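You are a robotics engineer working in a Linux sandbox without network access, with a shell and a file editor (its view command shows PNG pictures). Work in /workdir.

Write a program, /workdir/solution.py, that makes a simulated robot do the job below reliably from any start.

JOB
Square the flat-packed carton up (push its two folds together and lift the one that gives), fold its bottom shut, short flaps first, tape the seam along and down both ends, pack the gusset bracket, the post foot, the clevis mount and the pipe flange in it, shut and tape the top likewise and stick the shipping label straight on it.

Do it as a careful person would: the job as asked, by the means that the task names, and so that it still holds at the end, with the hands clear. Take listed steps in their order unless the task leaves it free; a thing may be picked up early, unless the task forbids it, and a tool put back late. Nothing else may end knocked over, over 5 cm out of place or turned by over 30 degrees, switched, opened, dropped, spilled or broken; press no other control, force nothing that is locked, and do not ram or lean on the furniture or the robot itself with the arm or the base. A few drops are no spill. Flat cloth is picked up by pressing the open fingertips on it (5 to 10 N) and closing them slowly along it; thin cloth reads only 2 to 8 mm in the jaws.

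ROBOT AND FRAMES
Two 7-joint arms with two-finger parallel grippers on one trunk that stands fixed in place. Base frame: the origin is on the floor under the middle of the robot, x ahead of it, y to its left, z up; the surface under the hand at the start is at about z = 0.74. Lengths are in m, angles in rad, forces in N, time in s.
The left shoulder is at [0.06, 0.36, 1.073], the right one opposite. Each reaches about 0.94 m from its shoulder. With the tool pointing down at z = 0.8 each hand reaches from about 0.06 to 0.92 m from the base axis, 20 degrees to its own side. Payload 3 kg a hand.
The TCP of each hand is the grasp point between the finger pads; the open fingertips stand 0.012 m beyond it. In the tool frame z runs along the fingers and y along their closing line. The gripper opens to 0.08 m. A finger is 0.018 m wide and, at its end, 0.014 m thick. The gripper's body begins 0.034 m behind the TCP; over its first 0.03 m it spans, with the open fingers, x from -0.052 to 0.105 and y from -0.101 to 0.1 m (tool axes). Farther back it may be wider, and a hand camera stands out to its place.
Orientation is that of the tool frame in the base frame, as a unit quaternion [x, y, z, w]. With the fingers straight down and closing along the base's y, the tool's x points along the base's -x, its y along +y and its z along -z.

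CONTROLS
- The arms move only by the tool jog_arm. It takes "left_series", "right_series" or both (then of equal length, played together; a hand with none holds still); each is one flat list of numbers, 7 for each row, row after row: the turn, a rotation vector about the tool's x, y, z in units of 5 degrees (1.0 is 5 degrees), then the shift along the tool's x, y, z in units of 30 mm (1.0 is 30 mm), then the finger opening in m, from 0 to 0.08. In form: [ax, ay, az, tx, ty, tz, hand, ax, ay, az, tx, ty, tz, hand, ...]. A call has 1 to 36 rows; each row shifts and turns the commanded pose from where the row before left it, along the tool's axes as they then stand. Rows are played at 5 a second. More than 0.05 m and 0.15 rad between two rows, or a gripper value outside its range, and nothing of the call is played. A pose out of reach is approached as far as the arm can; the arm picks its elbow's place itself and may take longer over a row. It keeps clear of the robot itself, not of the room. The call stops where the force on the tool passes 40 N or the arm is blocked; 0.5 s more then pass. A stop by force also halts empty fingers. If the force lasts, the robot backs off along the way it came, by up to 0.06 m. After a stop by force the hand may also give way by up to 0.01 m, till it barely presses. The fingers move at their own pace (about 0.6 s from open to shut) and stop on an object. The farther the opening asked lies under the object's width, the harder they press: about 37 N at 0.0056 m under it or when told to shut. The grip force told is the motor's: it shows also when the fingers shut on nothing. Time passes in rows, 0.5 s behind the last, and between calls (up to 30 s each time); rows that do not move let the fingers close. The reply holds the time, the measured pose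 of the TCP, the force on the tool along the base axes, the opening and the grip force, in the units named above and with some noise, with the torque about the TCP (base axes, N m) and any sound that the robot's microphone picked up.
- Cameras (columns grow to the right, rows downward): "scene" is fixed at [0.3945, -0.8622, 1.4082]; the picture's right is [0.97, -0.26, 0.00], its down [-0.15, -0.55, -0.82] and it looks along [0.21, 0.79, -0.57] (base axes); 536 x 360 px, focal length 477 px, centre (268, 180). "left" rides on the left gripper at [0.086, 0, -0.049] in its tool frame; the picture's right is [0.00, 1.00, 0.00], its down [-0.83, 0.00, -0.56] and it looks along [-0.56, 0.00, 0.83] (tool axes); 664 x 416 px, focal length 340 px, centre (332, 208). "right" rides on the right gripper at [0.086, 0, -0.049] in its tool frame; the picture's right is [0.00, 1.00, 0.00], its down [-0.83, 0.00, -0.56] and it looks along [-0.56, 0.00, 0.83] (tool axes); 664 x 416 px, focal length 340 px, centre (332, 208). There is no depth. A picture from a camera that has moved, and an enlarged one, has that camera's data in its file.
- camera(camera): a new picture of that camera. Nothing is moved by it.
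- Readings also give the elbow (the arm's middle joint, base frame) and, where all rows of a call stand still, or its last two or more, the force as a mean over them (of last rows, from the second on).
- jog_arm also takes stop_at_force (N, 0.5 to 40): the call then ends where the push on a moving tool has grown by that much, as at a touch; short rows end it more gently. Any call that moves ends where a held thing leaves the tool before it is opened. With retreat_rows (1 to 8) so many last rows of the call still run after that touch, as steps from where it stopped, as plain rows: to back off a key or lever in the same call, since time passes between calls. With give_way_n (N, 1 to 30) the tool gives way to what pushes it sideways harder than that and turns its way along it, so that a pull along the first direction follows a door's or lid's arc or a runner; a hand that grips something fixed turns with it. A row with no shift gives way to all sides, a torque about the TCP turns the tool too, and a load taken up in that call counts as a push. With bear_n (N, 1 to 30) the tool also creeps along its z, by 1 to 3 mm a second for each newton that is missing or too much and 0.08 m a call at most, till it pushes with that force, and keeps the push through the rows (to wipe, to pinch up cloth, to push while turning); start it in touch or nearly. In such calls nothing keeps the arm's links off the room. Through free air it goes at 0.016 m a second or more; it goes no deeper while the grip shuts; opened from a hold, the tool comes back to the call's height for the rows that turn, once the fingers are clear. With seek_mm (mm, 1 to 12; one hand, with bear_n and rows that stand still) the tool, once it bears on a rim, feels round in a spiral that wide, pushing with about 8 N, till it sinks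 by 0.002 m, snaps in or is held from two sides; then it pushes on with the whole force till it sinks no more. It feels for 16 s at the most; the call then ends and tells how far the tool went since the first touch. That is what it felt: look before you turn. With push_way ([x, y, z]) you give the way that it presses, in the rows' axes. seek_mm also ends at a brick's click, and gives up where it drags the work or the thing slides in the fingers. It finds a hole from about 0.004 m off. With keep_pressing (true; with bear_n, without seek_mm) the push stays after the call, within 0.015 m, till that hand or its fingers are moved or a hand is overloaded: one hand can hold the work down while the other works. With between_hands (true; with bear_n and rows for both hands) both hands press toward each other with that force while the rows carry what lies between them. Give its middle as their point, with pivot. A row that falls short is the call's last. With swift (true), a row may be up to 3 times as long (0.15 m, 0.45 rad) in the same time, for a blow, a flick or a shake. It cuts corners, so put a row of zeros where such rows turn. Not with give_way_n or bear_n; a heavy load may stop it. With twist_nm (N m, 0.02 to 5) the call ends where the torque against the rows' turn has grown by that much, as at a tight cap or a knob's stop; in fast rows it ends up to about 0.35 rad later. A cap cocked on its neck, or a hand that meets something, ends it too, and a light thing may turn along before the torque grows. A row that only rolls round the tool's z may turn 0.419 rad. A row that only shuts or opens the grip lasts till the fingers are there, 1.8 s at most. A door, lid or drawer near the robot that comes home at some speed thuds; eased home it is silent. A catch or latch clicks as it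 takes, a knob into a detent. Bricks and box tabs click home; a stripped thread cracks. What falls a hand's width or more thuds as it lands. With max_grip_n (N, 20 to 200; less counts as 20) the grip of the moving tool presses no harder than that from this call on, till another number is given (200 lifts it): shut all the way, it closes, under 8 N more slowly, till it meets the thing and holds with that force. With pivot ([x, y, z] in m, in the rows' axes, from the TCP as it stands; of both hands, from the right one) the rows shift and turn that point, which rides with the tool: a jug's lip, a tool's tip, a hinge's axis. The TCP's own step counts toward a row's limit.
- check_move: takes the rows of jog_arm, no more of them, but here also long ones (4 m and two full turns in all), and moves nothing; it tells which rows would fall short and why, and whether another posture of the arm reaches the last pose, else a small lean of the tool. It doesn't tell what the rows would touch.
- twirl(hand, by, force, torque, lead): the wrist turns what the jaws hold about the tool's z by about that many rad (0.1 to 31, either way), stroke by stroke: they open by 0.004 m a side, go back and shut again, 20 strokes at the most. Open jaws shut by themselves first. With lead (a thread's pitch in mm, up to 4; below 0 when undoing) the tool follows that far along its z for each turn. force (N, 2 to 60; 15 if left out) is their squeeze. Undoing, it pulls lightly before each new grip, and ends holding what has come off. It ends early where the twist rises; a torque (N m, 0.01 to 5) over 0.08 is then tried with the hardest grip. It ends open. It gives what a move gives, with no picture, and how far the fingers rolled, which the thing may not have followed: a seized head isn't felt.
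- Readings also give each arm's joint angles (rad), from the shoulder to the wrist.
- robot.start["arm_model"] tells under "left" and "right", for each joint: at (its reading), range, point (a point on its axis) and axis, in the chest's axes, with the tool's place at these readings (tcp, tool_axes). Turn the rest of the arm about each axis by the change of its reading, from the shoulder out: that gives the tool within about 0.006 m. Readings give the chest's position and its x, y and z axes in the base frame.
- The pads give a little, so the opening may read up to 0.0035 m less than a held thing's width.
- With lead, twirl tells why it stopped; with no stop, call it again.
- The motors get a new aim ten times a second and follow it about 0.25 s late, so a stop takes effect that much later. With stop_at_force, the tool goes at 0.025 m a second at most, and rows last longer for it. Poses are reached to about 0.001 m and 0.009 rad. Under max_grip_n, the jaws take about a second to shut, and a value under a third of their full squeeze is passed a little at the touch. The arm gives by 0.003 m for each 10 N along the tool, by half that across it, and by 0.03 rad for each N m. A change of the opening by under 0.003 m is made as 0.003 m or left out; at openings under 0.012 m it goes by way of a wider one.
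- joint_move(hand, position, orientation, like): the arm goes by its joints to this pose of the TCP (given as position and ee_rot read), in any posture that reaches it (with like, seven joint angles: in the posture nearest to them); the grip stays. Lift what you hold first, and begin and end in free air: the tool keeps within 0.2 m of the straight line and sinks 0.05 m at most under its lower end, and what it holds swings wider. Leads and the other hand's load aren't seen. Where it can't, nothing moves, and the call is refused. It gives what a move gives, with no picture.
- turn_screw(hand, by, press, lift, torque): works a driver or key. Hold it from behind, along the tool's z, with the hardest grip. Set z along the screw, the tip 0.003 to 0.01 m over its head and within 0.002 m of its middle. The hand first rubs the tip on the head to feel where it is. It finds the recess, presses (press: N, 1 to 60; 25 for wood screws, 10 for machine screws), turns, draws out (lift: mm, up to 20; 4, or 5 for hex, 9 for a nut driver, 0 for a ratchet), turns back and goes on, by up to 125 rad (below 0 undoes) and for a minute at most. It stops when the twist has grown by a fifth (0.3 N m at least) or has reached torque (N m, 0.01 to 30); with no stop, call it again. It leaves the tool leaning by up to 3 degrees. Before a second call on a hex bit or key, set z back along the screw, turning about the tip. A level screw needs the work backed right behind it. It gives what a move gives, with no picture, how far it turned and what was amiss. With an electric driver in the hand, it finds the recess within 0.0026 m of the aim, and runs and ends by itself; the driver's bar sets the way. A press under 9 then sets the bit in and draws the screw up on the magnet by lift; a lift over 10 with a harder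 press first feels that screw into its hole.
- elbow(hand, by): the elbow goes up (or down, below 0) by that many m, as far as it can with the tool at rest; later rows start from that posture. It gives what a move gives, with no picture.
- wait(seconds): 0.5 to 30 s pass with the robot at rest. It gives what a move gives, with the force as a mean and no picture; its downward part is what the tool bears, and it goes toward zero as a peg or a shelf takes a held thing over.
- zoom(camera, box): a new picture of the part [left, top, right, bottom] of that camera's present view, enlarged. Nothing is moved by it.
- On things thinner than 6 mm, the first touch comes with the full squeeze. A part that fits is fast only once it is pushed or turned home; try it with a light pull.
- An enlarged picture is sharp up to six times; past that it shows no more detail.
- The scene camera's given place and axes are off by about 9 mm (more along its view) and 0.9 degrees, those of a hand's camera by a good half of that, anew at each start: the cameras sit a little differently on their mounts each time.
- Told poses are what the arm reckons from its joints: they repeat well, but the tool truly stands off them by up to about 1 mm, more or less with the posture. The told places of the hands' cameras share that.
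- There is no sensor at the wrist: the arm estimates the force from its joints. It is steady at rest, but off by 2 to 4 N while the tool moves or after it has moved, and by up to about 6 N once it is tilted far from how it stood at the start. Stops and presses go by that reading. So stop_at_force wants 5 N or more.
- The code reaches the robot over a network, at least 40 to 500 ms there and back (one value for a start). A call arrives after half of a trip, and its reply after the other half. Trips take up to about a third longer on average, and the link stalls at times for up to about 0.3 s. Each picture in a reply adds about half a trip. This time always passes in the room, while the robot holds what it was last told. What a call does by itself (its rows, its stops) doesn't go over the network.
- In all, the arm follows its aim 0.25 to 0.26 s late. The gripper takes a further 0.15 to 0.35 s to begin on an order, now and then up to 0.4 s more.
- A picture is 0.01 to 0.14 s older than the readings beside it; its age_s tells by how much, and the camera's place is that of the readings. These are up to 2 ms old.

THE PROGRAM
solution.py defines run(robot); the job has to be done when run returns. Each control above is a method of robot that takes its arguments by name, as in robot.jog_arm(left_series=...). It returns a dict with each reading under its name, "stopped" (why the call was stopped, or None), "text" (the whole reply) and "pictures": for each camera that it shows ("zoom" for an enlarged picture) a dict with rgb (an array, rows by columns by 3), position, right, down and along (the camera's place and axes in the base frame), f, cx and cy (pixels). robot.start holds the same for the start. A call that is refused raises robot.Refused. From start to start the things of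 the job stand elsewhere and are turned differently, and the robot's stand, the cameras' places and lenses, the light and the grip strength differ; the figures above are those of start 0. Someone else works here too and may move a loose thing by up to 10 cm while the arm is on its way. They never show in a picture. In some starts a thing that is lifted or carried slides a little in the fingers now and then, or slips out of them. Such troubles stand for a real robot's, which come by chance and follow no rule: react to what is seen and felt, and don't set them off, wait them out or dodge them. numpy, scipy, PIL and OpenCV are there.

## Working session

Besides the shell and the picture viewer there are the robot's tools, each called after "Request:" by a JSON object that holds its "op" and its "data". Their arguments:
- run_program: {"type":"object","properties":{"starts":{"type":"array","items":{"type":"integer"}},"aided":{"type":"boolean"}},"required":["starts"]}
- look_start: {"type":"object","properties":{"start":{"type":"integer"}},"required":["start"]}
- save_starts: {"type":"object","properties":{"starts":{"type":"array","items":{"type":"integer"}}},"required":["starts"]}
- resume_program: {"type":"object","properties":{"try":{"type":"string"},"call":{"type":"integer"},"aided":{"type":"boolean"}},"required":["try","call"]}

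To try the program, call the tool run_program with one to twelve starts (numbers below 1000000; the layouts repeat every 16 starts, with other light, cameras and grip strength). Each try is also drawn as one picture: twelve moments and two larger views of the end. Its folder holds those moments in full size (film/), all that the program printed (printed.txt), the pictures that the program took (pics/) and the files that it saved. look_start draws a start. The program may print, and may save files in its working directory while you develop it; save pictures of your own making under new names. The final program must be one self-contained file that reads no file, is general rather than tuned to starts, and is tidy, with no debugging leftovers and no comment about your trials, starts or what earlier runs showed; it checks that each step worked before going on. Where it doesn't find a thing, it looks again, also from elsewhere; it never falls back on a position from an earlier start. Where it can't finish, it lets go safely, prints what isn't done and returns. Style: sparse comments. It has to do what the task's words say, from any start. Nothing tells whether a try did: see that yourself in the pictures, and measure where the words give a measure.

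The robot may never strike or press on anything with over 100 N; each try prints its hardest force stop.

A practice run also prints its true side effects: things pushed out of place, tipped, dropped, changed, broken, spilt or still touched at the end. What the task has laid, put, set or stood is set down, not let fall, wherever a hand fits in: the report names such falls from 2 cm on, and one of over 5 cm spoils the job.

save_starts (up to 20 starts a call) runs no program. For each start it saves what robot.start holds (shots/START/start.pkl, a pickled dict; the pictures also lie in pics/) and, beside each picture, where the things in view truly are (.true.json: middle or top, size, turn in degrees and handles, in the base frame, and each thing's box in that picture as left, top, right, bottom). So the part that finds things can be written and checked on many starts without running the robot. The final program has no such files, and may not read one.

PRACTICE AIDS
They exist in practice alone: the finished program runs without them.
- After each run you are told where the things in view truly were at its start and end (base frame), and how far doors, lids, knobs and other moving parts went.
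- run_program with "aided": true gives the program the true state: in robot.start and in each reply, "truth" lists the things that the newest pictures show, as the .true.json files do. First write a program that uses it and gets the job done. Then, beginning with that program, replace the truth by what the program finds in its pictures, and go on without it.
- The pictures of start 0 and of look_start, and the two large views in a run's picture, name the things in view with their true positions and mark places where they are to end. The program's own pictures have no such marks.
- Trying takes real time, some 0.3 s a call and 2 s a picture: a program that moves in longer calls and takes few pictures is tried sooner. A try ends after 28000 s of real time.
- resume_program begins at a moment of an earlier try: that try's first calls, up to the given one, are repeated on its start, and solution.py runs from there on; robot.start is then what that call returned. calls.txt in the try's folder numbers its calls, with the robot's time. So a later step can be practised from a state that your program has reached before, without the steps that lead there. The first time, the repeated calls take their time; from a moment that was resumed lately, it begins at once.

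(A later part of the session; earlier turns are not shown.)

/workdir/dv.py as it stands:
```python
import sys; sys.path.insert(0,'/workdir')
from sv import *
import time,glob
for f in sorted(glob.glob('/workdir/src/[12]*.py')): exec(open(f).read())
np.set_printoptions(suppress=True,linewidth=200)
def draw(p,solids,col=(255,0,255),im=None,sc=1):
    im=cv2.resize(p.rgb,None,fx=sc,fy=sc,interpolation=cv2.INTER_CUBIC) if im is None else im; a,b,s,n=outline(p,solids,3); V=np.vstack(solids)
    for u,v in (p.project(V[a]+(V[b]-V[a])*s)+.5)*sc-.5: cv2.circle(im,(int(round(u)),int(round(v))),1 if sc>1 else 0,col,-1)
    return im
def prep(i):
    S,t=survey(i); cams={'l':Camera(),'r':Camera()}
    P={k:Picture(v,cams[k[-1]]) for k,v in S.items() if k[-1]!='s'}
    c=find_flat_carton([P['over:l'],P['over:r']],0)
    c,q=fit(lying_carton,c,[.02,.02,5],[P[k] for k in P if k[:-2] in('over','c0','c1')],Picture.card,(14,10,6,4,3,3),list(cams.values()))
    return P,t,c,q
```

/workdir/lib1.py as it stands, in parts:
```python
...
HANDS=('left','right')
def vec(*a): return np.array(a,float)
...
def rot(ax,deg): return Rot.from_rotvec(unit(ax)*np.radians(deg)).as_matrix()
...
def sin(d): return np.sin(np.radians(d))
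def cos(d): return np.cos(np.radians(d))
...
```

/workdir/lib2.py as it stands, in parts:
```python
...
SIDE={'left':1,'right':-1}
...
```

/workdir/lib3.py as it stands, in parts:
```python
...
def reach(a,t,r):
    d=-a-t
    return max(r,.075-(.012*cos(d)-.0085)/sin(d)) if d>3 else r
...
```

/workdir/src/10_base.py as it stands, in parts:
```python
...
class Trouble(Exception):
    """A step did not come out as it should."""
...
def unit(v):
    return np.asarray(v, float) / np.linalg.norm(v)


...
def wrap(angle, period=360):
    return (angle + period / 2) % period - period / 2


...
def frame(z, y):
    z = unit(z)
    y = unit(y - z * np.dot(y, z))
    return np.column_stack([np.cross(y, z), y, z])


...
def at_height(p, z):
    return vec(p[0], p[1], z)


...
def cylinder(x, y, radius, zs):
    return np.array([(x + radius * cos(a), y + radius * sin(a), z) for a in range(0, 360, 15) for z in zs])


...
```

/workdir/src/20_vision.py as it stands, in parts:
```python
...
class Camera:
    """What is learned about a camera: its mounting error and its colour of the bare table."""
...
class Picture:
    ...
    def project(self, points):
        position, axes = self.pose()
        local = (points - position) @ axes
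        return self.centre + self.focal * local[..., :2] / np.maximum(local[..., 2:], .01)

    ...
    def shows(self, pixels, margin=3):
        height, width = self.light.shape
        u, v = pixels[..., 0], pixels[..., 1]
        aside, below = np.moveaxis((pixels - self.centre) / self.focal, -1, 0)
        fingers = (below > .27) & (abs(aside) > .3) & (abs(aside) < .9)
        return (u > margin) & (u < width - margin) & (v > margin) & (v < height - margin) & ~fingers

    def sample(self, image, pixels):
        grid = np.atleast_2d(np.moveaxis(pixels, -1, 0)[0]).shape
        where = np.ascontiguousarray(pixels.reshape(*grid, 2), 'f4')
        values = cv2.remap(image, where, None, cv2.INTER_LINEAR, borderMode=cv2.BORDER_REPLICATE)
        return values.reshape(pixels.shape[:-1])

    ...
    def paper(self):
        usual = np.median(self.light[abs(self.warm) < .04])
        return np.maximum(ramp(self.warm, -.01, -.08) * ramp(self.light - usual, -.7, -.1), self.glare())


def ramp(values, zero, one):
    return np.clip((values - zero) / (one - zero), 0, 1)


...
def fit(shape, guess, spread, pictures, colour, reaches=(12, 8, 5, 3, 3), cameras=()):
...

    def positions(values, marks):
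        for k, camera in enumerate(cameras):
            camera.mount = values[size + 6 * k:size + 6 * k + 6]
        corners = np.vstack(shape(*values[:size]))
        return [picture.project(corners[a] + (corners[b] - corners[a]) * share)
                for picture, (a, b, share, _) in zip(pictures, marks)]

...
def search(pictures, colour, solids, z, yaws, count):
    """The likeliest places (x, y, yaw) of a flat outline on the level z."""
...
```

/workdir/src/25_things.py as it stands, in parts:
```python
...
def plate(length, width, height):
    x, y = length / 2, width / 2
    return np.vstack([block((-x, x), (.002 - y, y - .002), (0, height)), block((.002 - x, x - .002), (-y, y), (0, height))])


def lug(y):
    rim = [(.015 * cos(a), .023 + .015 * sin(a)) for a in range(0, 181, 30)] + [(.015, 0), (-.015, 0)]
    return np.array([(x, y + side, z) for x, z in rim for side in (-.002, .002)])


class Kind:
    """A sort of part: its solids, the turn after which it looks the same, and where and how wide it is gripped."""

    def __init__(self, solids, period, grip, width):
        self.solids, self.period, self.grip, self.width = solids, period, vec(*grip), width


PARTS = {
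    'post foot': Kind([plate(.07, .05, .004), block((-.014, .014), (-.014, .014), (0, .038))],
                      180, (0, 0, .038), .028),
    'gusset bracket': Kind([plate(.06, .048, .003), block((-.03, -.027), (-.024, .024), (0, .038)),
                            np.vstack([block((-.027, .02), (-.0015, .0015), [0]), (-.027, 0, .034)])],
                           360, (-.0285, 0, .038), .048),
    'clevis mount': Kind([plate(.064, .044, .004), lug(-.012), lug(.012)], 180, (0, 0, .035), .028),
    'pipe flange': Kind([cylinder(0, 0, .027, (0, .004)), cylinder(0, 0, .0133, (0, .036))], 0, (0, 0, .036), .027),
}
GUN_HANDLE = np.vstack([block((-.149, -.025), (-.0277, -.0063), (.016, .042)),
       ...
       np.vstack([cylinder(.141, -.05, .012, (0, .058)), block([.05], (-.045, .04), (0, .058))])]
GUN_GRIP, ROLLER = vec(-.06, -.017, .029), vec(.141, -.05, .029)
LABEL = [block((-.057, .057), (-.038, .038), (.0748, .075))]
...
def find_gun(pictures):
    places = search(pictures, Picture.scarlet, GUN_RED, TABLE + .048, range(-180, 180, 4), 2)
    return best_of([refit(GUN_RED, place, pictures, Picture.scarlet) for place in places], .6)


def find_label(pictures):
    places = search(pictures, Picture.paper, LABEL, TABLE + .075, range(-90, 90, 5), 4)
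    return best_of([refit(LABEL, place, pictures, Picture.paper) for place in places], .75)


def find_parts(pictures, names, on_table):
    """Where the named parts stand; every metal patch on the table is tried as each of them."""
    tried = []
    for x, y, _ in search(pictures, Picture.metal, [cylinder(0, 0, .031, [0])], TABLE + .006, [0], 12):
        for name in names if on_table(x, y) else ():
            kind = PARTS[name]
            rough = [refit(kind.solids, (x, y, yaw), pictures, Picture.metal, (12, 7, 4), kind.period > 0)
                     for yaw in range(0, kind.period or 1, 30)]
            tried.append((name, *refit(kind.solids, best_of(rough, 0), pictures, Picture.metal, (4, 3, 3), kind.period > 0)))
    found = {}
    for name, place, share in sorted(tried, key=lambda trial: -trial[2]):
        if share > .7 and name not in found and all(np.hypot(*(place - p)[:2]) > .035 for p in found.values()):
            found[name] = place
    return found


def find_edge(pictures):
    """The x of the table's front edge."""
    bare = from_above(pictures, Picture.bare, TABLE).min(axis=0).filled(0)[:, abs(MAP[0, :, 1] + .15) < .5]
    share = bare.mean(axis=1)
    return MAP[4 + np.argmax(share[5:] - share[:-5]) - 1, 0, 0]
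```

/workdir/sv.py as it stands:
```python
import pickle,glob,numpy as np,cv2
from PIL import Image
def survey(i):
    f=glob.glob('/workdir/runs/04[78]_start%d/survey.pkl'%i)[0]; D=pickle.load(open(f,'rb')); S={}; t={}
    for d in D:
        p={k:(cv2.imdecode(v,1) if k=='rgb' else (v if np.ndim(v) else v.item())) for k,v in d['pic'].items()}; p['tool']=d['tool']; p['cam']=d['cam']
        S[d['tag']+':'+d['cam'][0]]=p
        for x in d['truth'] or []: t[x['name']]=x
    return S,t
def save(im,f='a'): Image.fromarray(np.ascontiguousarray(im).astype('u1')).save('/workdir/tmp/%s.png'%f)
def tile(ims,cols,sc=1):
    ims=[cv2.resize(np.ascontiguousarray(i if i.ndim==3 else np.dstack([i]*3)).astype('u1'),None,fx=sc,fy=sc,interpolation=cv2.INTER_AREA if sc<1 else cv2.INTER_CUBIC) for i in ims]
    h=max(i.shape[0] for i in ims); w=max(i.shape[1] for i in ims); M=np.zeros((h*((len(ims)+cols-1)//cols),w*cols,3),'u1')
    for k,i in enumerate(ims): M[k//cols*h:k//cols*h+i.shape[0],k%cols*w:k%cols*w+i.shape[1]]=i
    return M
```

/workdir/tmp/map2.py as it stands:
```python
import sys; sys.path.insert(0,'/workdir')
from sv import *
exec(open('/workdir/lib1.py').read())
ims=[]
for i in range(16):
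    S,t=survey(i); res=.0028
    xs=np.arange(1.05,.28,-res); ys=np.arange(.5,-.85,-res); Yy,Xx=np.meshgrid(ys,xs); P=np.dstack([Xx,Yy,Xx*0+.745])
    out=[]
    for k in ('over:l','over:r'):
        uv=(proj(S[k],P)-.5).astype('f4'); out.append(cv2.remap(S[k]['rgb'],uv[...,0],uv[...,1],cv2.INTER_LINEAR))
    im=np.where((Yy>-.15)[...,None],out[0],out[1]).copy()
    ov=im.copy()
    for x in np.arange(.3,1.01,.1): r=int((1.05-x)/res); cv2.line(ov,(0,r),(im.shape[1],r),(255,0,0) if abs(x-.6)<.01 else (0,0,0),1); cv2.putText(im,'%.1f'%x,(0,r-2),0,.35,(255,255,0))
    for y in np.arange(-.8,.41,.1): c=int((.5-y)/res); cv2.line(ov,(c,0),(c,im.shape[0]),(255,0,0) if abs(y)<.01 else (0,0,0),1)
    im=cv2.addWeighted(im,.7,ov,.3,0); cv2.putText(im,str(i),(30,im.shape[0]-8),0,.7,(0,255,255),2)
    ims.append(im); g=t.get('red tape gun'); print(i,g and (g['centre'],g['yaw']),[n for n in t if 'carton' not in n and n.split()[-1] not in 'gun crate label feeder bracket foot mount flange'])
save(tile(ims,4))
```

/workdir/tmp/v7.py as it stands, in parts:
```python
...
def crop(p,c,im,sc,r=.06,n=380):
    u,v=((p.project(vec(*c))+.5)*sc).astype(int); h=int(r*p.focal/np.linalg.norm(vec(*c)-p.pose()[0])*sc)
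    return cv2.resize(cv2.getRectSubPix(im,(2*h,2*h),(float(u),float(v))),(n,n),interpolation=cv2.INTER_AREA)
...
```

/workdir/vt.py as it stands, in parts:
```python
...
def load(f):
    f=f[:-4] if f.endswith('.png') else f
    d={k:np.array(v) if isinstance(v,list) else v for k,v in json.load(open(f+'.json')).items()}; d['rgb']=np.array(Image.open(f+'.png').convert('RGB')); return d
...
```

View /workdir/start0/pics/000_scene.png

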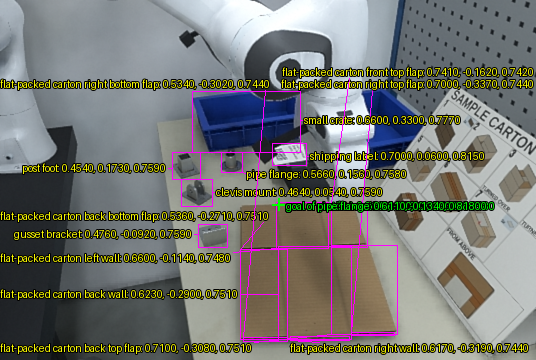

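```bash
cd /workdir; python3 tmp/map2.py; python3 - <<'E'
from PIL import Image
im=Image.open('/workdir/tmp/a.png'); print(im.size)
w,h=im.size
im.crop((0,0,w,h//2)).save('/workdir/tmp/b.png'); im.crop((0,h//2,w,h)).save('/workdir/tmp/c.png')
E
```

```text
0 ([0.613, -0.573, 0.769], 5.0) []
1 ([0.637, -0.461, 0.769], 11.0) ['leaflet', 'bench bin']
2 ([0.811, -0.532, 0.769], -5.0) ['bench bin']
3 ([0.713, -0.573, 0.769], 5.0) []
4 ([0.663, -0.573, 0.769], 5.0) []
5 ([0.614, -0.523, 0.769], 5.0) []
6 ([0.748, -0.575, 0.769], -15.0) ['bench bin']
7 ([0.763, -0.573, 0.769], 5.0) []
8 ([0.694, -0.546, 0.769], 23.0) []
9 None []
10 ([0.664, -0.573, 0.769], 5.0) ['leaflet']
11 ([0.67, -0.61, 0.769], -3.0) ['leaflet']
12 ([0.562, -0.439, 0.769], 16.0) []
13 ([0.661, -0.513, 0.769], 3.0) ['leaflet', 'bench bin']
14 ([0.564, -0.523, 0.769], 5.0) []
15 ([0.623, -0.49, 0.769], -7.0) ['leaflet']
(1932, 1100)
```

View /workdir/tmp/a.png

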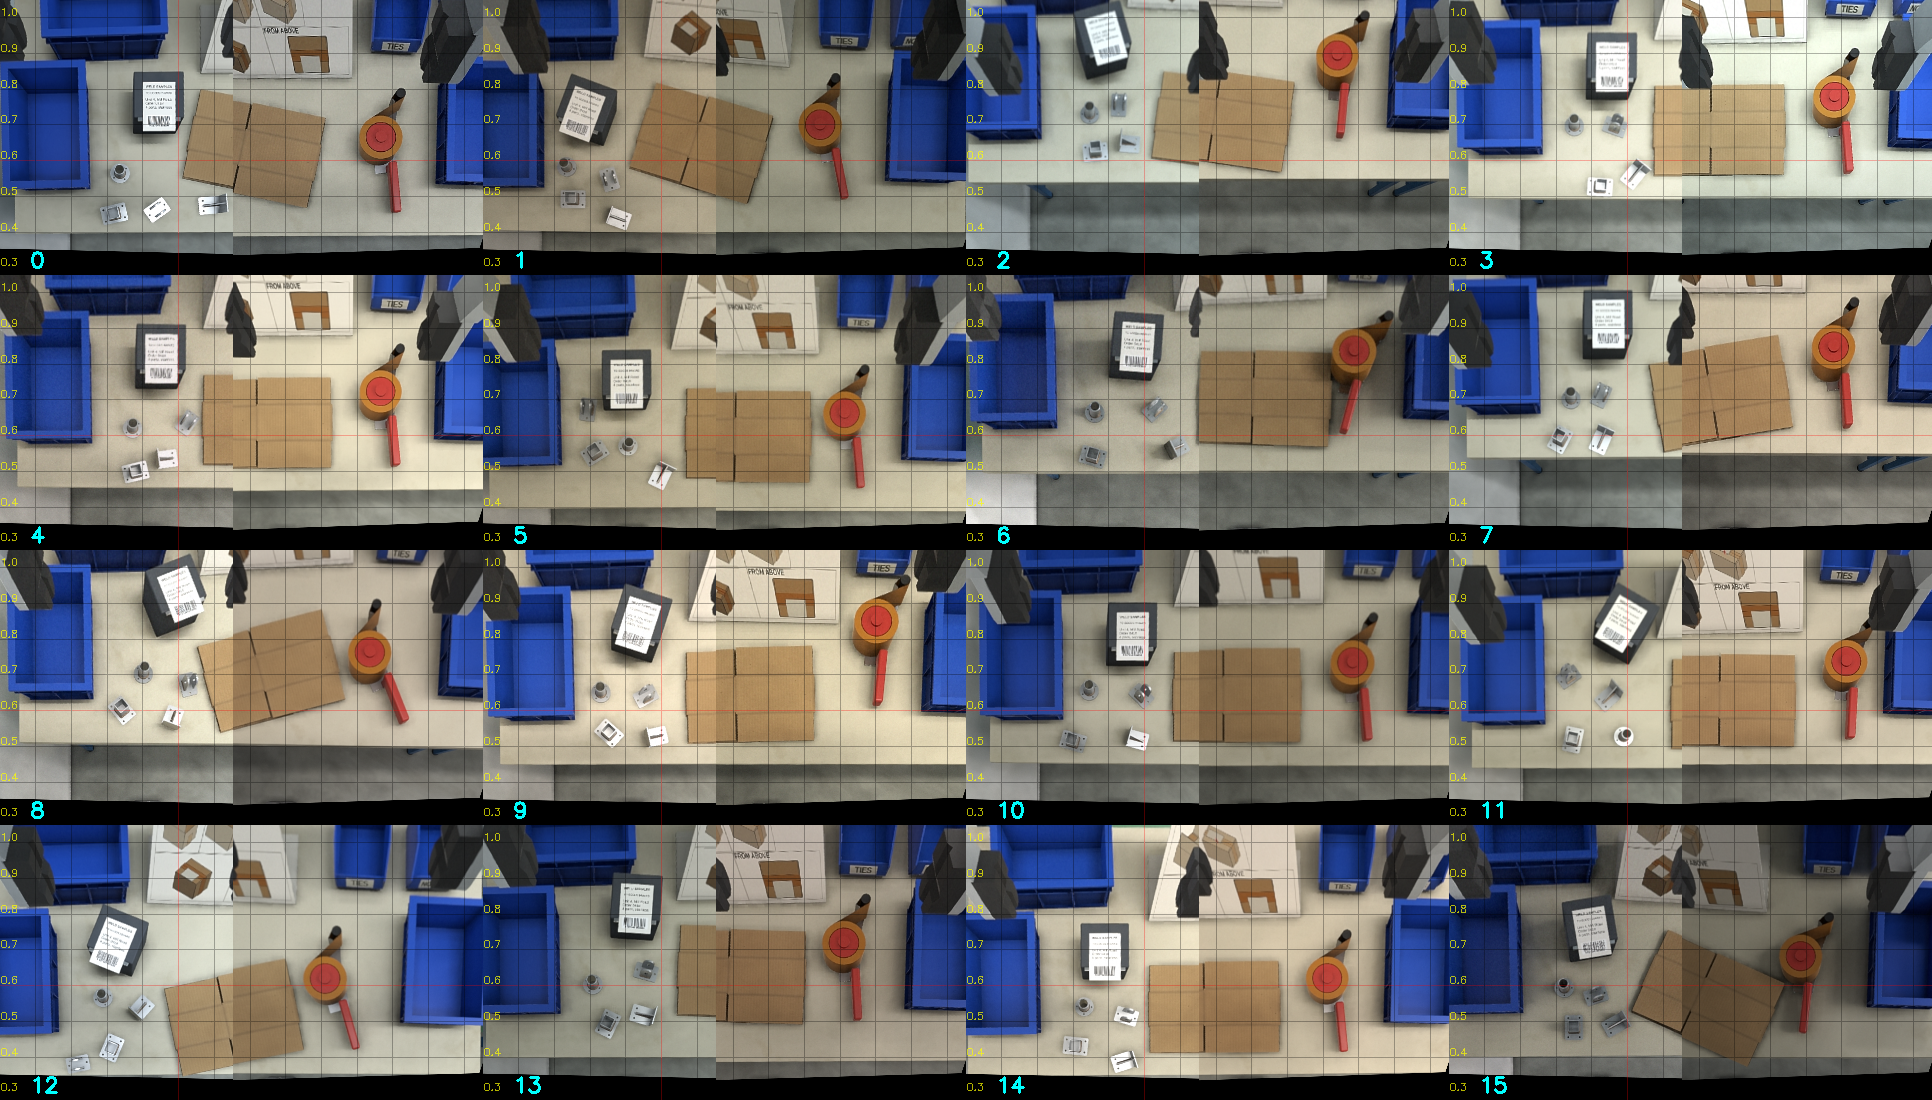

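```bash
cd /workdir; cat > tmp/v7.py <<'E'
exec(open('/workdir/dv.py').read())
ims=[]
for i in range(16):
    if i==9: continue
    P,t,c,q=prep(i); g=t['shipping label']; row=[]
    for k in ('over:l','l0:l'):
        p=P[k]; M=rot(Z,g['yaw']+90); o=vec(*g['centre']); usual=np.median(p.light[abs(p.warm)<.04])
        f=lambda pts,im:np.median(p.sample(im,p.project(o+np.array(pts)@M.T)))
        lab=[(x,y,0) for x in np.linspace(-.05,.05,9) for y in(-.0355,.0355)]; fe=[(x,y,-.002) for x in np.linspace(0,.05,9) for y in(-.048,.048)]
        row+=[f(lab,p.light)-usual,f(lab,p.warm),f(fe,p.light)-usual,f(fe,p.warm)]
    print(i,np.round(row,2),np.round(g['centre'],3),g['yaw'])
    if i in (0,6,8,15):
        u,v=P['l0:l'].project(o).astype(int); ims.append(P['l0:l'].rgb[max(v-110,0):v+110,u-110:u+110])
save(tile(ims,4,1.2))
E
python3 tmp/v7.py
```

```text
0 [ 0.38 -0.08 -0.71 -0.27  0.42 -0.09 -0.67 -0.27] [0.7   0.06  0.815] -90.0
1 [ 0.32 -0.13 -0.81 -0.25  0.37 -0.11 -0.76 -0.26] [0.684 0.221 0.815] -109.0
2 [ 0.17 -0.1  -0.85 -0.26  0.32 -0.11 -0.72 -0.26] [0.881 0.11  0.815] -74.0
3 [ 0.12 -0.11 -0.74 -0.24  0.28 -0.1  -0.66 -0.25] [0.8   0.06  0.815] -90.0
4 [ 0.25 -0.15 -0.75 -0.25  0.33 -0.12 -0.71 -0.25] [0.75  0.06  0.815] -90.0
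5 [ 0.33 -0.15 -0.77 -0.24  0.37 -0.12 -0.73 -0.25] [0.7   0.11  0.815] -90.0
6 [ 0.3  -0.11 -0.83 -0.26  0.35 -0.11 -0.79 -0.25] [0.783 0.034 0.815] -94.0
7 [ 0.25 -0.13 -0.81 -0.25  0.37 -0.12 -0.71 -0.25] [0.85  0.06  0.815] -90.0
8 [ 0.17 -0.15 -0.76 -0.22  0.38 -0.15 -0.65 -0.23] [0.843 0.016 0.815] -68.0
10 [ 0.32 -0.12 -0.8  -0.25  0.38 -0.11 -0.74 -0.25] [0.75  0.06  0.815] -90.0
11 [ 0.32 -0.14 -0.77 -0.24  0.35 -0.11 -0.71 -0.25] [0.79  0.044 0.815] -121.0
12 [ 0.31 -0.06 -0.69 -0.26  0.32 -0.1  -0.74 -0.26] [0.671 0.179 0.815] -112.0
13 [ 0.37 -0.11 -0.78 -0.26  0.41 -0.11 -0.69 -0.26] [0.755 0.089 0.815] -94.0
14 [ 0.28 -0.17 -0.69 -0.24  0.37 -0.11 -0.7  -0.25] [0.65  0.11  0.815] -90.0
15 [ 0.33 -0.12 -0.83 -0.27  0.38 -0.12 -0.78 -0.27] [0.697 0.101 0.815] -81.0
```

View /workdir/tmp/a.png

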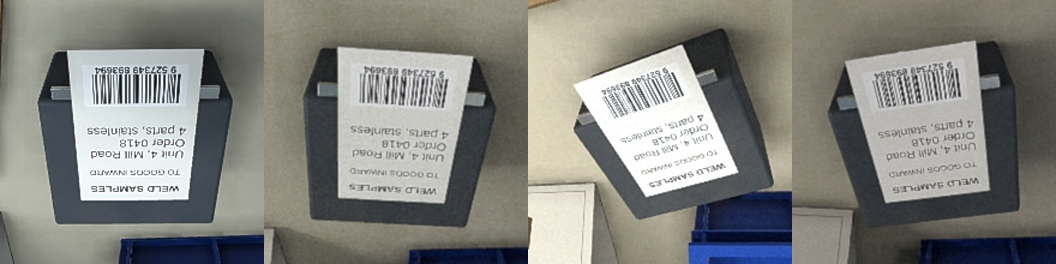

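```bash
cd /workdir; python3 - <<'E'
import re
s=open('src/20_vision.py').read()
s=s.replace("ramp(self.warm, -.01, -.08) * ramp(self.light - usual, -.7, -.1)","ramp(self.warm, 0, -.07) * ramp(np.exp(self.light - usual), .5, 1.3)")
s=s.replace("""        positions(values, marks)
    return values[:size], found
""","""        positions(values, marks)
    corners = np.vstack(shape(*values[:size]))
    return values[:size], found * max(picture.shows(picture.project(corners)).mean() for picture in pictures)
""")
open('src/20_vision.py','w').write(s)
s=open('src/25_things.py').read()
s=s.replace("if share > .7 and name not in found","if share > .5 and name not in found")
s=s.replace("for place in places], .75)","for place in places], .65)")
open('src/25_things.py','w').write(s)
E
cat > tmp/v6.py <<'E'
exec(open('/workdir/dv.py').read())
def err(v,g,per=360,off=0): return None if v is None else np.r_[(v[:2]-g['centre'][:2])*1000,wrap(v[2]-g['yaw']-off,per) if per else 0].round(0).astype(int)
def one(i):
    t0=time.time(); P,t,c,q=prep(i); t1=time.time()
    L=[P[k] for k in ('over:l','side:l') if k in P]
    e=find_edge([P[k] for k in P if k[:-2] in('over','c0','c1')]); g=find_gun([P['over:r'],P['c0:r']]); l=find_label(L); t2=time.time()
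    def ok(x,y):
        return e<x<e+.35 and -.2<y<.45 and (l is None or np.hypot(x-l[0]-.02,y-l[1])>.085)
    F=find_parts(L,list(PARTS),ok); t3=time.time()
    print(i,round(q,2),round(e,3),'gun','red tape gun' in t and err(g,t['red tape gun']),'label',err(l,t['shipping label'],360,90),*[err(F.get(n),t[n],PARTS[n].period) for n in PARTS],np.diff([t0,t1,t2,t3]).round(1),flush=True)
from multiprocessing import Pool
cv2.setNumThreads(1)
Pool(2).map(one,range(16))
E
OMP_NUM_THREADS=1 python3 tmp/v6.py | sort -n
```

```text
0 1.0 0.404 gun [ 1  1 -1] label [0 0 0] [0 0 0] [0 0 0] [0 0 0] [ 0 -1  0] [0.9 0.9 2. ]
1 0.98 0.395 gun [0 0 0] label [-1  0  0] [0 1 0] [-1  0 -1] [0 0 0] [0 2 0] [0.7 0.8 2. ]
2 0.97 0.545 gun [-1  2  0] label [-2  2  0] [-1  3  0] [-1 -1  1] [-2  2  0] [-2  2  0] [0.9 0.9 2. ]
3 1.0 0.5 gun [ 0  0 -1] label [ 1 -1  0] [ 1 -1  1] [ 1 -1  0] [ 1 -1  0] [ 1 -1  0] [0.7 0.8 1.9]
4 0.99 0.449 gun [ 1  1 -1] label [ 1 -1  0] [2 0 1] [ 1 -1  1] [1 0 1] [2 0 0] [0.7 0.8 1.9]
5 1.0 0.398 gun [0 0 0] label [0 0 0] [2 0 0] [0 1 0] [1 0 0] [2 0 0] [0.7 0.8 1.9]
6 0.94 0.5 gun [1 1 0] label [ 0 -1  0] [ 1 -1  0] [ 1 -1  2] [0 0 0] [ 1 -1  0] [0.7 0.8 2. ]
7 1.0 0.548 gun [ 1  1 -1] label [-1  1  0] [1 1 0] [ 1  1 -1] [-1  1  0] [1 1 0] [0.7 0.8 2. ]
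8 1.0 0.497 gun [-1 -1 -1] label [-1  0  0] [0 0 0] [1 0 0] [ 0 -1 -1] [0 0 0] [0.7 0.8 1.9]
9 0.99 0.452 gun False label [0 1 0] [2 1 0] [ 1 -8  0] [0 1 0] [2 1 0] [0.6 0.7 1.1]
10 0.94 0.446 gun [-1 -1 -1] label [-2  0  0] [-1  0  0] [-2 -3  1] [-1  0  1] [-1  0  0] [0.7 0.8 2. ]
11 1.0 0.452 gun [2 0 0] label [ 0 -1  0] [ 0 -1  1] [ 1 -1 -2] [ 0  0 -1] [-1 -2  0] [0.7 0.8 2. ]
12 1.0 0.35 gun [0 0 0] label [0 0 0] [1 0 0] [ 4 -5 -1] [ 0 -1 -1] [0 0 0] [0.7 0.8 2. ]
13 1.0 0.398 gun [ 0  0 -1] label [0 0 0] [1 1 0] [ 2  0 -2] [ 0  0 -1] [2 1 0] [0.7 0.9 2.1]
14 1.0 0.353 gun [-1  0 -1] label [0 0 0] [1 0 0] [ 0 -1  0] [ 0  0 -1] [1 0 0] [0.7 0.8 2. ]
15 0.94 0.398 gun [-1 -1  0] label [ 0 -1  0] [ 1 -1  0] [ 0 -1  0] [ 0 -1 -1] [ 1 -2  0] [0.8 0.9 2.1]
```

```bash
cd /workdir
cat runs/*/printed.txt | grep '^   >' | sed -E 's/[-0-9.]+/N/g' | cut -c1-170 | sort | uniq -c | sort -rn | head -30; tail -5 runs/045_start10/calls.txt | cut -c1-200; python3 - <<'E'
import pickle,glob
f=sorted(glob.glob('/workdir/shots/*/start.pkl'))
for x in f[:16:5]:
    s=pickle.load(open(x,'rb')); print(x,s['chest position'],s['chest axes'],s['left_position'],s['right_position'])
print(list(s))
E
ls runs/045_start10/pics | head -5; cat runs/045_start10/pics/$(ls runs/045_start10/pics | grep json | tail -1) | head -c 600
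```

```text
     13    > heard: rip
      9    > stops so far: N, the hardest at N N
      4    > stopped in row N (right hand): the force on the tool passed its limit at N N (the readings are from after the stop); the commanded pose is now the measured one
      4    > stopped in row N (right hand): the force on the tool passed its limit at N N (the readings are from after the
      4    > stopped in row N (left hand): the force on the tool changed by as much as was asked; the commanded pose now lies on the row's line, as far along as the tool got
      4    > heard: rip, rip
      3    > stopped in row N (right hand): the force on the tool passed its limit at N N (the readings are from after th
      3    > stopped in row N (right hand): the force on the tool changed by as much as was asked; the commanded pose now lies on the row's line, as far along as the tool got
      3    > heard: snap
      2    > stopped in row N (right hand): the force on the tool changed by as much as was asked; the commanded pose now l
      2    > stopped in row N (left hand): the force on the tool passed its limit at N N (the readings are from after the 
      2    > stopped in row N (left hand): the arm was blocked (hand on something outside); the commanded pose is now the measured one
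      2    > right hand out of reach, approached as far as the arm can: row N (row N: the arm is stretched; short by N 
      2    > left hand out of reach, approached as far as the arm can: row N (row N: the arm would meet the other arm; shor
      2    > heard: rip, rip, rip, rip
      1    > stopped in row N (left hand): the force on the tool passed its limit at N N (the readings are from after the stop); the commanded pose is now the measured one
      1    > right hand out of reach, approached as far as the arm can: row N (row N: the arm would meet the other arm; sho
      1    > right hand out of reach, approached as far as the arm can: row N (row N: the arm would meet the other arm; s
      1    > left hand out of reach, approached as far as the arm can: row N (row N: the arm would meet the other arm; short by N m and N rad)
      1    > left hand out of reach, approached as far as the arm can: row N (row N: the arm would meet the other arm; sh
      1    > left hand out of reach, approached as far as the arm can: row N (row N: the arm is stretched; short by N m and N rad)
      1    > left hand out of reach, approached as far as the arm can: row N (row N: joint N at its end (N is at the shoulder); short by N m and N rad)
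      1    > heard: snap, rip, rip
      1    > heard: rip, snap
      1    > heard: rip, rip, snap, rip
347 678.7 s jog_arm
348 686.6 s jog_arm
349 689.7 s jog_arm
350 689.9 s camera
351 690.2 s camera
/workdir/shots/0/start.pkl [0.0002, -0.0001, 1.073] [[1.0, -0.0002, 0.0], [0.0002, 1.0, 0.0], [0.0, 0.0, 1.0]] [0.5839, 0.1864, 0.9955] [0.6358, -0.2773, 0.9767]
/workdir/shots/12/start.pkl [-0.0001, -0.0, 1.0729] [[1.0, -0.0002, 0.0], [0.0002, 1.0, 0.0], [0.0, 0.0, 1.0]] [0.5631, 0.2918, 1.0558] [0.5698, -0.1098, 1.0206]
/workdir/shots/2/start.pkl [0.0001, -0.0, 1.0732] [[1.0, 0.0, 0.0], [0.0, 1.0, 0.0], [0.0, 0.0, 1.0]] [0.6362, 0.2156, 1.0787] [0.4933, -0.2114, 0.9884]
/workdir/shots/5/start.pkl [0.0001, 0.0002, 1.0729] [[1.0, -0.0002, 0.0], [0.0002, 1.0, 0.0], [0.0, 0.0, 1.0]] [0.5031, 0.2259, 1.0188] [0.6353, -0.1856, 1.0561]
['stopped', 'text', 'time', 'left_position', 'left_ee_rot', 'left_force', 'left_moment', 'left_opening', 'left_finger_force', 'left_joint angles', 'left_elbow', 'right_position', 'right_ee_rot', 'right_force', 'right_moment', 'right_opening', 'right_finger_force', 'right_joint angles', 'right_elbow', 'chest position', 'chest axes', 'pictures', 'arm_model']
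379_zoom.json
379_zoom.png
382_left.json
382_left.png
383_right.json
{"position": [0.6646, -0.1771, 1.0759], "right": [-0.4382, -0.8989, -0.0016], "down": [-0.5253, 0.2547, 0.812], "along": [-0.7294, 0.3566, -0.5837], "f": 339.7, "cx": 332.0, "cy": 208.0, "age_s": 0.114}
```

```bash
cd /workdir; cat > src/30_robot.py <<'E'


# ---------------------------------------------------------------- arms and hands

SAFE = 1.07
CAMERA_PLACE = vec(.086, 0, -.049)
CAMERA_AXES = np.column_stack([Y, unit((-.8275, 0, -.5614)), unit((-.5614, 0, .8275))])


class Arm:
    def __init__(self, model, chest, swing):
        self.home, self.limits, self.swing = vec(*model['at']), np.array(model['range']), swing
        self.points, self.axes = np.add(model['point'], chest), np.array([unit(axis) for axis in model['axis']])
        self.tcp, self.tool = np.add(model['tcp'], chest), Rotation.from_matrix(np.transpose(model['tool_axes'])).as_matrix()

    def forward(self, angles):
        turn, shift, points, axes = np.eye(3), np.zeros(3), [], []
        steps = Rotation.from_rotvec(self.axes * (angles - self.home)[:, None]).as_matrix()
        for point, axis, step in zip(self.points, self.axes, steps):
            points.append(turn @ point + shift)
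            axes.append(turn @ axis)
            turn, shift = turn @ step, shift + turn @ (point - step @ point)
        return turn @ self.tcp + shift, turn @ self.tool, np.array(points), np.array(axes)

    def approach(self, point, tool, angles):
        """Joint angles for the pose, with the elbow leaning right by the arm's swing, and the miss that is left."""
        for _ in range(60):
            tcp, now, points, axes = self.forward(angles)
            line = unit(points[5] - points[0])
            side = unit(np.cross(line, Z))
            normal = side * cos(self.swing) - np.cross(side, line) * sin(self.swing)
            elbow = np.r_[np.cross(axes[:3], points[3] - points[:3]) @ normal, 0, 0, 0, 0]
            slopes = np.vstack([np.cross(axes, tcp - points).T, .3 * axes.T, .3 * elbow])
            miss = np.r_[point - tcp, .3 * Rotation.from_matrix(tool @ now.T).as_rotvec(),
                         .3 * (points[0] - points[3]) @ normal]
            if abs(miss).max() < 3e-4:
                break
            step = np.linalg.solve(slopes.T @ slopes + 3e-4 * np.eye(7), slopes.T @ miss)
            angles = np.clip(angles + step * min(1, .25 / (abs(step).max() + 1e-9)), *self.limits.T)
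        return angles, np.linalg.norm(miss[:6])

    def posture(self, point, tool):
        tries = [self.approach(point, tool, vec(0, .5, 0, 2, 0, 1.2, wrist)) for wrist in (0, -2.4, 1.4)]
        return min(tries, key=lambda t: max(t[1], .002) + 1e-4 * (abs(t[0][6] + .785) + abs(t[0][4])))

    def reaches(self, point, tool):
        angles, miss = self.posture(point, tool)
        return miss < .001 and angles[3] > .6 and abs(angles[:, None] - self.limits).min() > .1


def between(first, second, share):
    """The pose a share of the way from the first to the second, with the second's opening."""
    turn = Rotation.from_matrix(first[1].T @ second[1]).as_rotvec()
    return first[0] + (second[0] - first[0]) * share, first[1] @ Rotation.from_rotvec(turn * share).as_matrix(), second[2]


def by_tip(point, axes, tip, opening=None):
    return point - axes @ tip, axes, opening


def shifted(pose, shift, opening=None):
    return pose[0] + shift, pose[1], opening


class Hands:
    """Moves the hands through poses (point, axes, opening); what is None or left out stays as it is."""

    def __init__(self, robot):
        self.robot, self.reply = robot, robot.start
        self.arms = {hand: Arm(robot.start['arm_model'][hand], robot.start['chest position'], swing)
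                     for hand, swing in zip(HANDS, (0, 25))}
        self.cameras = {hand: Camera() for hand in HANDS}
        self.aim = {hand: (*self.pose(hand), .08) for hand in HANDS}
        self.divide = -.15
        self.heard = []

    def pose(self, hand):
        return vec(*self.reply[hand + '_position']), Rotation.from_quat(self.reply[hand + '_ee_rot']).as_matrix()

    def force(self, hand):
        return vec(*self.reply[hand + '_force'])

    def opening(self, hand):
        return self.reply[hand + '_opening']

    def holds(self, hand, width):
        return max(width - .005, width * .4) < self.opening(hand) < width + .004

    def go(self, step=.045, turn=8, tip=np.zeros(3), feel=None, bear=None, **ways):
        """The tool point `tip` goes by rows of at most step and turn. Gives True where it ended at a felt touch."""
        ways = {hand: way if isinstance(way, list) else [way] for hand, way in ways.items()}
        last = {hand: by_tip(*self.aim[hand][:2], -tip, self.aim[hand][2]) for hand in ways}
        rows = {hand: [] for hand in ways}
        for k in range(max(map(len, ways.values()))):
            goal, count = {}, 1
            for hand, way in ways.items():
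                given = (*way[min(k, len(way) - 1)], None, None)
                goal[hand] = tuple(old if new is None else new for old, new in zip(last[hand], given))
                distance = np.linalg.norm(goal[hand][0] - last[hand][0])
                angle = Rotation.from_matrix(last[hand][1].T @ goal[hand][1]).magnitude()
                needed = max(distance / step, np.degrees(angle) / turn, (distance + angle * np.linalg.norm(tip)) / .048)
                count = max(count, int(np.ceil(needed - 1e-6)))
            for hand in ways:
                steps = [between(last[hand], goal[hand], (n + 1) / count) for n in range(count)]
                rows[hand] += [by_tip(point, axes, tip, opening) for point, axes, opening in steps]
            last = goal
        options = {name: value for name, value in (('stop_at_force', feel), ('bear_n', bear)) if value}
        return self.play(rows, options)

    def play(self, rows, options):
        hitches = 0
        while any(rows.values()):
            part = {hand: way[:36] for hand, way in rows.items()}
            self.reply = self.robot.jog_arm(**{hand + '_series': self.series(hand, way) for hand, way in part.items()}, **options)
            text, played = self.reply['text'], len(next(iter(part.values())))
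            self.heard += re.findall(r'rip|snap|thud', ''.join(re.findall(r'heard:.*', text)))
            hitch = re.search(r'(?:stopped in row|out of reach.*?row) (\d+).*', text)
            played = min(played, int(hitch[1])) if hitch else played
            for hand, way in part.items():
                unsure = hitch or self.reply['stopped'] or 'bear_n' in options
                self.aim[hand] = (*self.pose(hand), way[played - 1][2]) if unsure else way[-1]
            if 'as much as was asked' in text:
                return True
            if hitch or self.reply['stopped']:
                hitches += 1
                behind = max(np.linalg.norm(self.aim[hand][0] - way[played - 1][0]) for hand, way in part.items())
                if not hitch or not re.search('blocked|out of reach', hitch[0]) or hitches > 4 or behind > .03:
                    raise Trouble(hitch[0] if hitch else self.reply['stopped'])
                for hand, way in rows.items():
                    way[played:played] = [between(self.aim[hand], way[played - 1], .5), way[played - 1]][:2 * (played < len(way))]
            rows = {hand: way[played:] for hand, way in rows.items()}
        return False

    def series(self, hand, way):
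        numbers = []
        for (point, axes, _), (goal, turned, opening) in zip([self.aim[hand]] + way, way):
            turn = np.degrees(Rotation.from_matrix(axes.T @ turned).as_rotvec())
            numbers += [*turn / 5, *axes.T @ (goal - point) / .03, opening]
        return [float(number) for number in numbers]

    def grip(self, **openings):
        self.go(**{hand: [(None, None, opening)] * 3 for hand, opening in openings.items()})

    def swing(self, hand, point, axes):
        """A move by the joints, through free air."""
        angles, _ = self.arms[hand].posture(point, axes)
        try:
            self.reply = self.robot.joint_move(hand=hand, position=point.tolist(), like=angles.tolist(),
                                               orientation=Rotation.from_matrix(axes).as_quat().tolist())
        except self.robot.Refused as refusal:
            raise Trouble(f'the {hand} arm cannot get there ({refusal})')
        self.aim[hand] = (*(self.pose(hand) if self.reply['stopped'] else (point, axes)), self.aim[hand][2])
        if self.reply['stopped']:
            raise Trouble(self.reply['stopped'])

    def beside(self, hand, point):
        side = SIDE[hand]
        return vec(point[0], self.divide + side * max(side * (point[1] - self.divide), .22), max(point[2], SAFE))

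    def withdraw(self, *hands):
        """Straight up, then out to each hand's own side."""
        points = {hand: self.aim[hand][0] for hand in hands or HANDS}
        ways = {hand: [(at_height(point, max(point[2], SAFE - .02)),), (self.beside(hand, point),)]
                for hand, point in points.items() if np.linalg.norm(self.beside(hand, point) - point) > .005}
        if ways:
            self.go(**ways)

    def above(self, **poses):
        self.withdraw(*poses)
        for hand, pose in poses.items():
            self.swing(hand, self.beside(hand, pose[0]), pose[1])
        self.go(**{hand: (at_height(pose[0], max(pose[0][2], SAFE - .02)), *pose[1:]) for hand, pose in poses.items()})

    def picture(self, hand):
        return Picture(self.robot.camera(camera=hand)['pictures'][hand], self.cameras[hand])

    def view(self, hand, eye, target, yaw):
        """A picture of the target from the eye, or from as near to it as the arm gets with ease."""
        shoulder = at_height(self.arms[hand].points[0], eye[2])
        for _ in range(12):
            axes = frame(target - eye, rot(Z, yaw) @ Y)
            axes = np.column_stack([axes[:, 1], -axes[:, 0], axes[:, 2]]) @ CAMERA_AXES.T
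            point = eye - axes @ CAMERA_PLACE
            if self.arms[hand].reaches(point, axes):
                break
            eye = eye + .025 * unit(shoulder - eye)
        self.swing(hand, point, axes)
        self.go(**{hand: [(None, None, .08)] * 2})
        return self.picture(hand)
E
python3 - <<'E'
s=open('/workdir/src/25_things.py').read()
s=s.replace('''class Kind:
    """A sort of part: its solids, the turn after which it looks the same, and where and how wide it is gripped."""

    def __init__(self, solids, period, grip, width):
        self.solids, self.period, self.grip, self.width = solids, period, vec(*grip), width
''','''class Kind:
    """A sort of part: its solids, the turn after which it looks the same, its grip and its place in the carton.

    The hand's yaw is the part's plus `across`; `tilt` raises the hand's camera over the carton's rim."""

    def __init__(self, solids, period, grip, width, across, slot, tilt):
        self.solids, self.period, self.grip, self.width = solids, period, vec(*grip), width
        self.across, self.slot, self.tilt = across, slot, tilt
''')
s=s.replace("180, (0, 0, .038), .028),","180, (0, 0, .038), .028, 90, (-.042, .04), 15),")
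s=s.replace("360, (-.0285, 0, .038), .048),","360, (-.0285, 0, .038), .048, 0, (.042, -.008), 10),")
s=s.replace("'clevis mount': Kind([plate(.064, .044, .004), lug(-.012), lug(.012)], 180, (0, 0, .035), .028),","'clevis mount': Kind([plate(.064, .044, .004), lug(-.012), lug(.012)],\n                         180, (0, 0, .035), .028, 0, (.042, .035), 15),")
s=s.replace("cylinder(0, 0, .0133, (0, .036))], 0, (0, 0, .036), .027),","cylinder(0, 0, .0133, (0, .036))],\n                        0, (0, 0, .036), .027, 0, (-.042, -.018), 0),")
s=s.replace("GUN_GRIP, ROLLER = vec(-.06, -.017, .029), vec(.141, -.05, .029)","GUN_GRIP, GUN_NOSE = vec(-.06, -.017, .029), vec(.145, -.055, .029)")
open('/workdir/src/25_things.py','w').write(s)
E
grep -n "gusset\|post foot\|clevis" runs/040*/printed.txt | head -5; grep -h "at\b\|pinch\|peel\|^up" runs/044*/printed.txt | head; grep -h "stopped" runs/04[0-5]*/printed.txt | head -3
```

```text
6:[('post foot', [0.579, -0.122, 0.778])]
12:[('gusset bracket', [0.624, -0.234, 0.775]), ('post foot', [0.578, -0.124, 0.766])]
18:[('post foot', [0.575, -0.127, 0.766]), ('leaflet', [0.989, -0.28, 0.873])]
24:[('gusset bracket', [0.628, -0.236, 0.766]), ('post foot', [0.576, -0.126, 0.766]), ('clevis mount', [0.663, -0.169, 0.766]), ('pipe flange', [0.552, -0.173, 0.782])]
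at t621 l:[700  60 824] e[-1  0  0] F[0 0 0] r:[ 450 -600 1100] e[0 0 0] F[-2 -2  0] C[0.57, -0.254, 0.792] y154 t90 bB:90 bt:90 bw:93 ft:90 lt:90 lw:87 rB:90 rt:90 rw:87 
pinch t623 l:[705  59 838] e[ 5 -1 14] F[ 2  5 20] r:[ 449 -600 1100] e[-1  0  0] F[-2 -4  0] C[0.57, -0.254, 0.792] y154 t90 bB:90 bt:90 bw:93 ft:90 lt:90 lw:87 rB:90 rt:90 rw:87 
peel t626 l:[700  60 864] e[0 0 0] F[ 0 -1  0] r:[ 450 -600 1100] e[0 0 0] F[-3 -4  1] C[0.57, -0.254, 0.792] y154 t90 bt:90 bw:93 ft:90 lt:90 lw:87 rt:90 rw:87 
up t630 l:[700  60 975] e[-1  0  1] F[-1 -1  0] r:[ 450 -600 1100] e[0 0 0] F[-3 -3  1] C[0.57, -0.254, 0.792] y154 t90 bt:90 bw:93 ft:90 lt:90 lw:87 rt:90 rw:87 
   > stopped in row 12 (left hand): the force on the tool changed by as much as was asked; the commanded pose now lies on the row's line, as far along as the tool got
   > stopped in row 12 (left hand): the force on the tool changed by as much as was asked; the commanded pose now lies on the row's line, as far along as the tool got
   > stopped in row 12 (left hand): the force on the tool changed by as much as was asked; the commanded pose now lies on the row's line, as far along as the tool got
```

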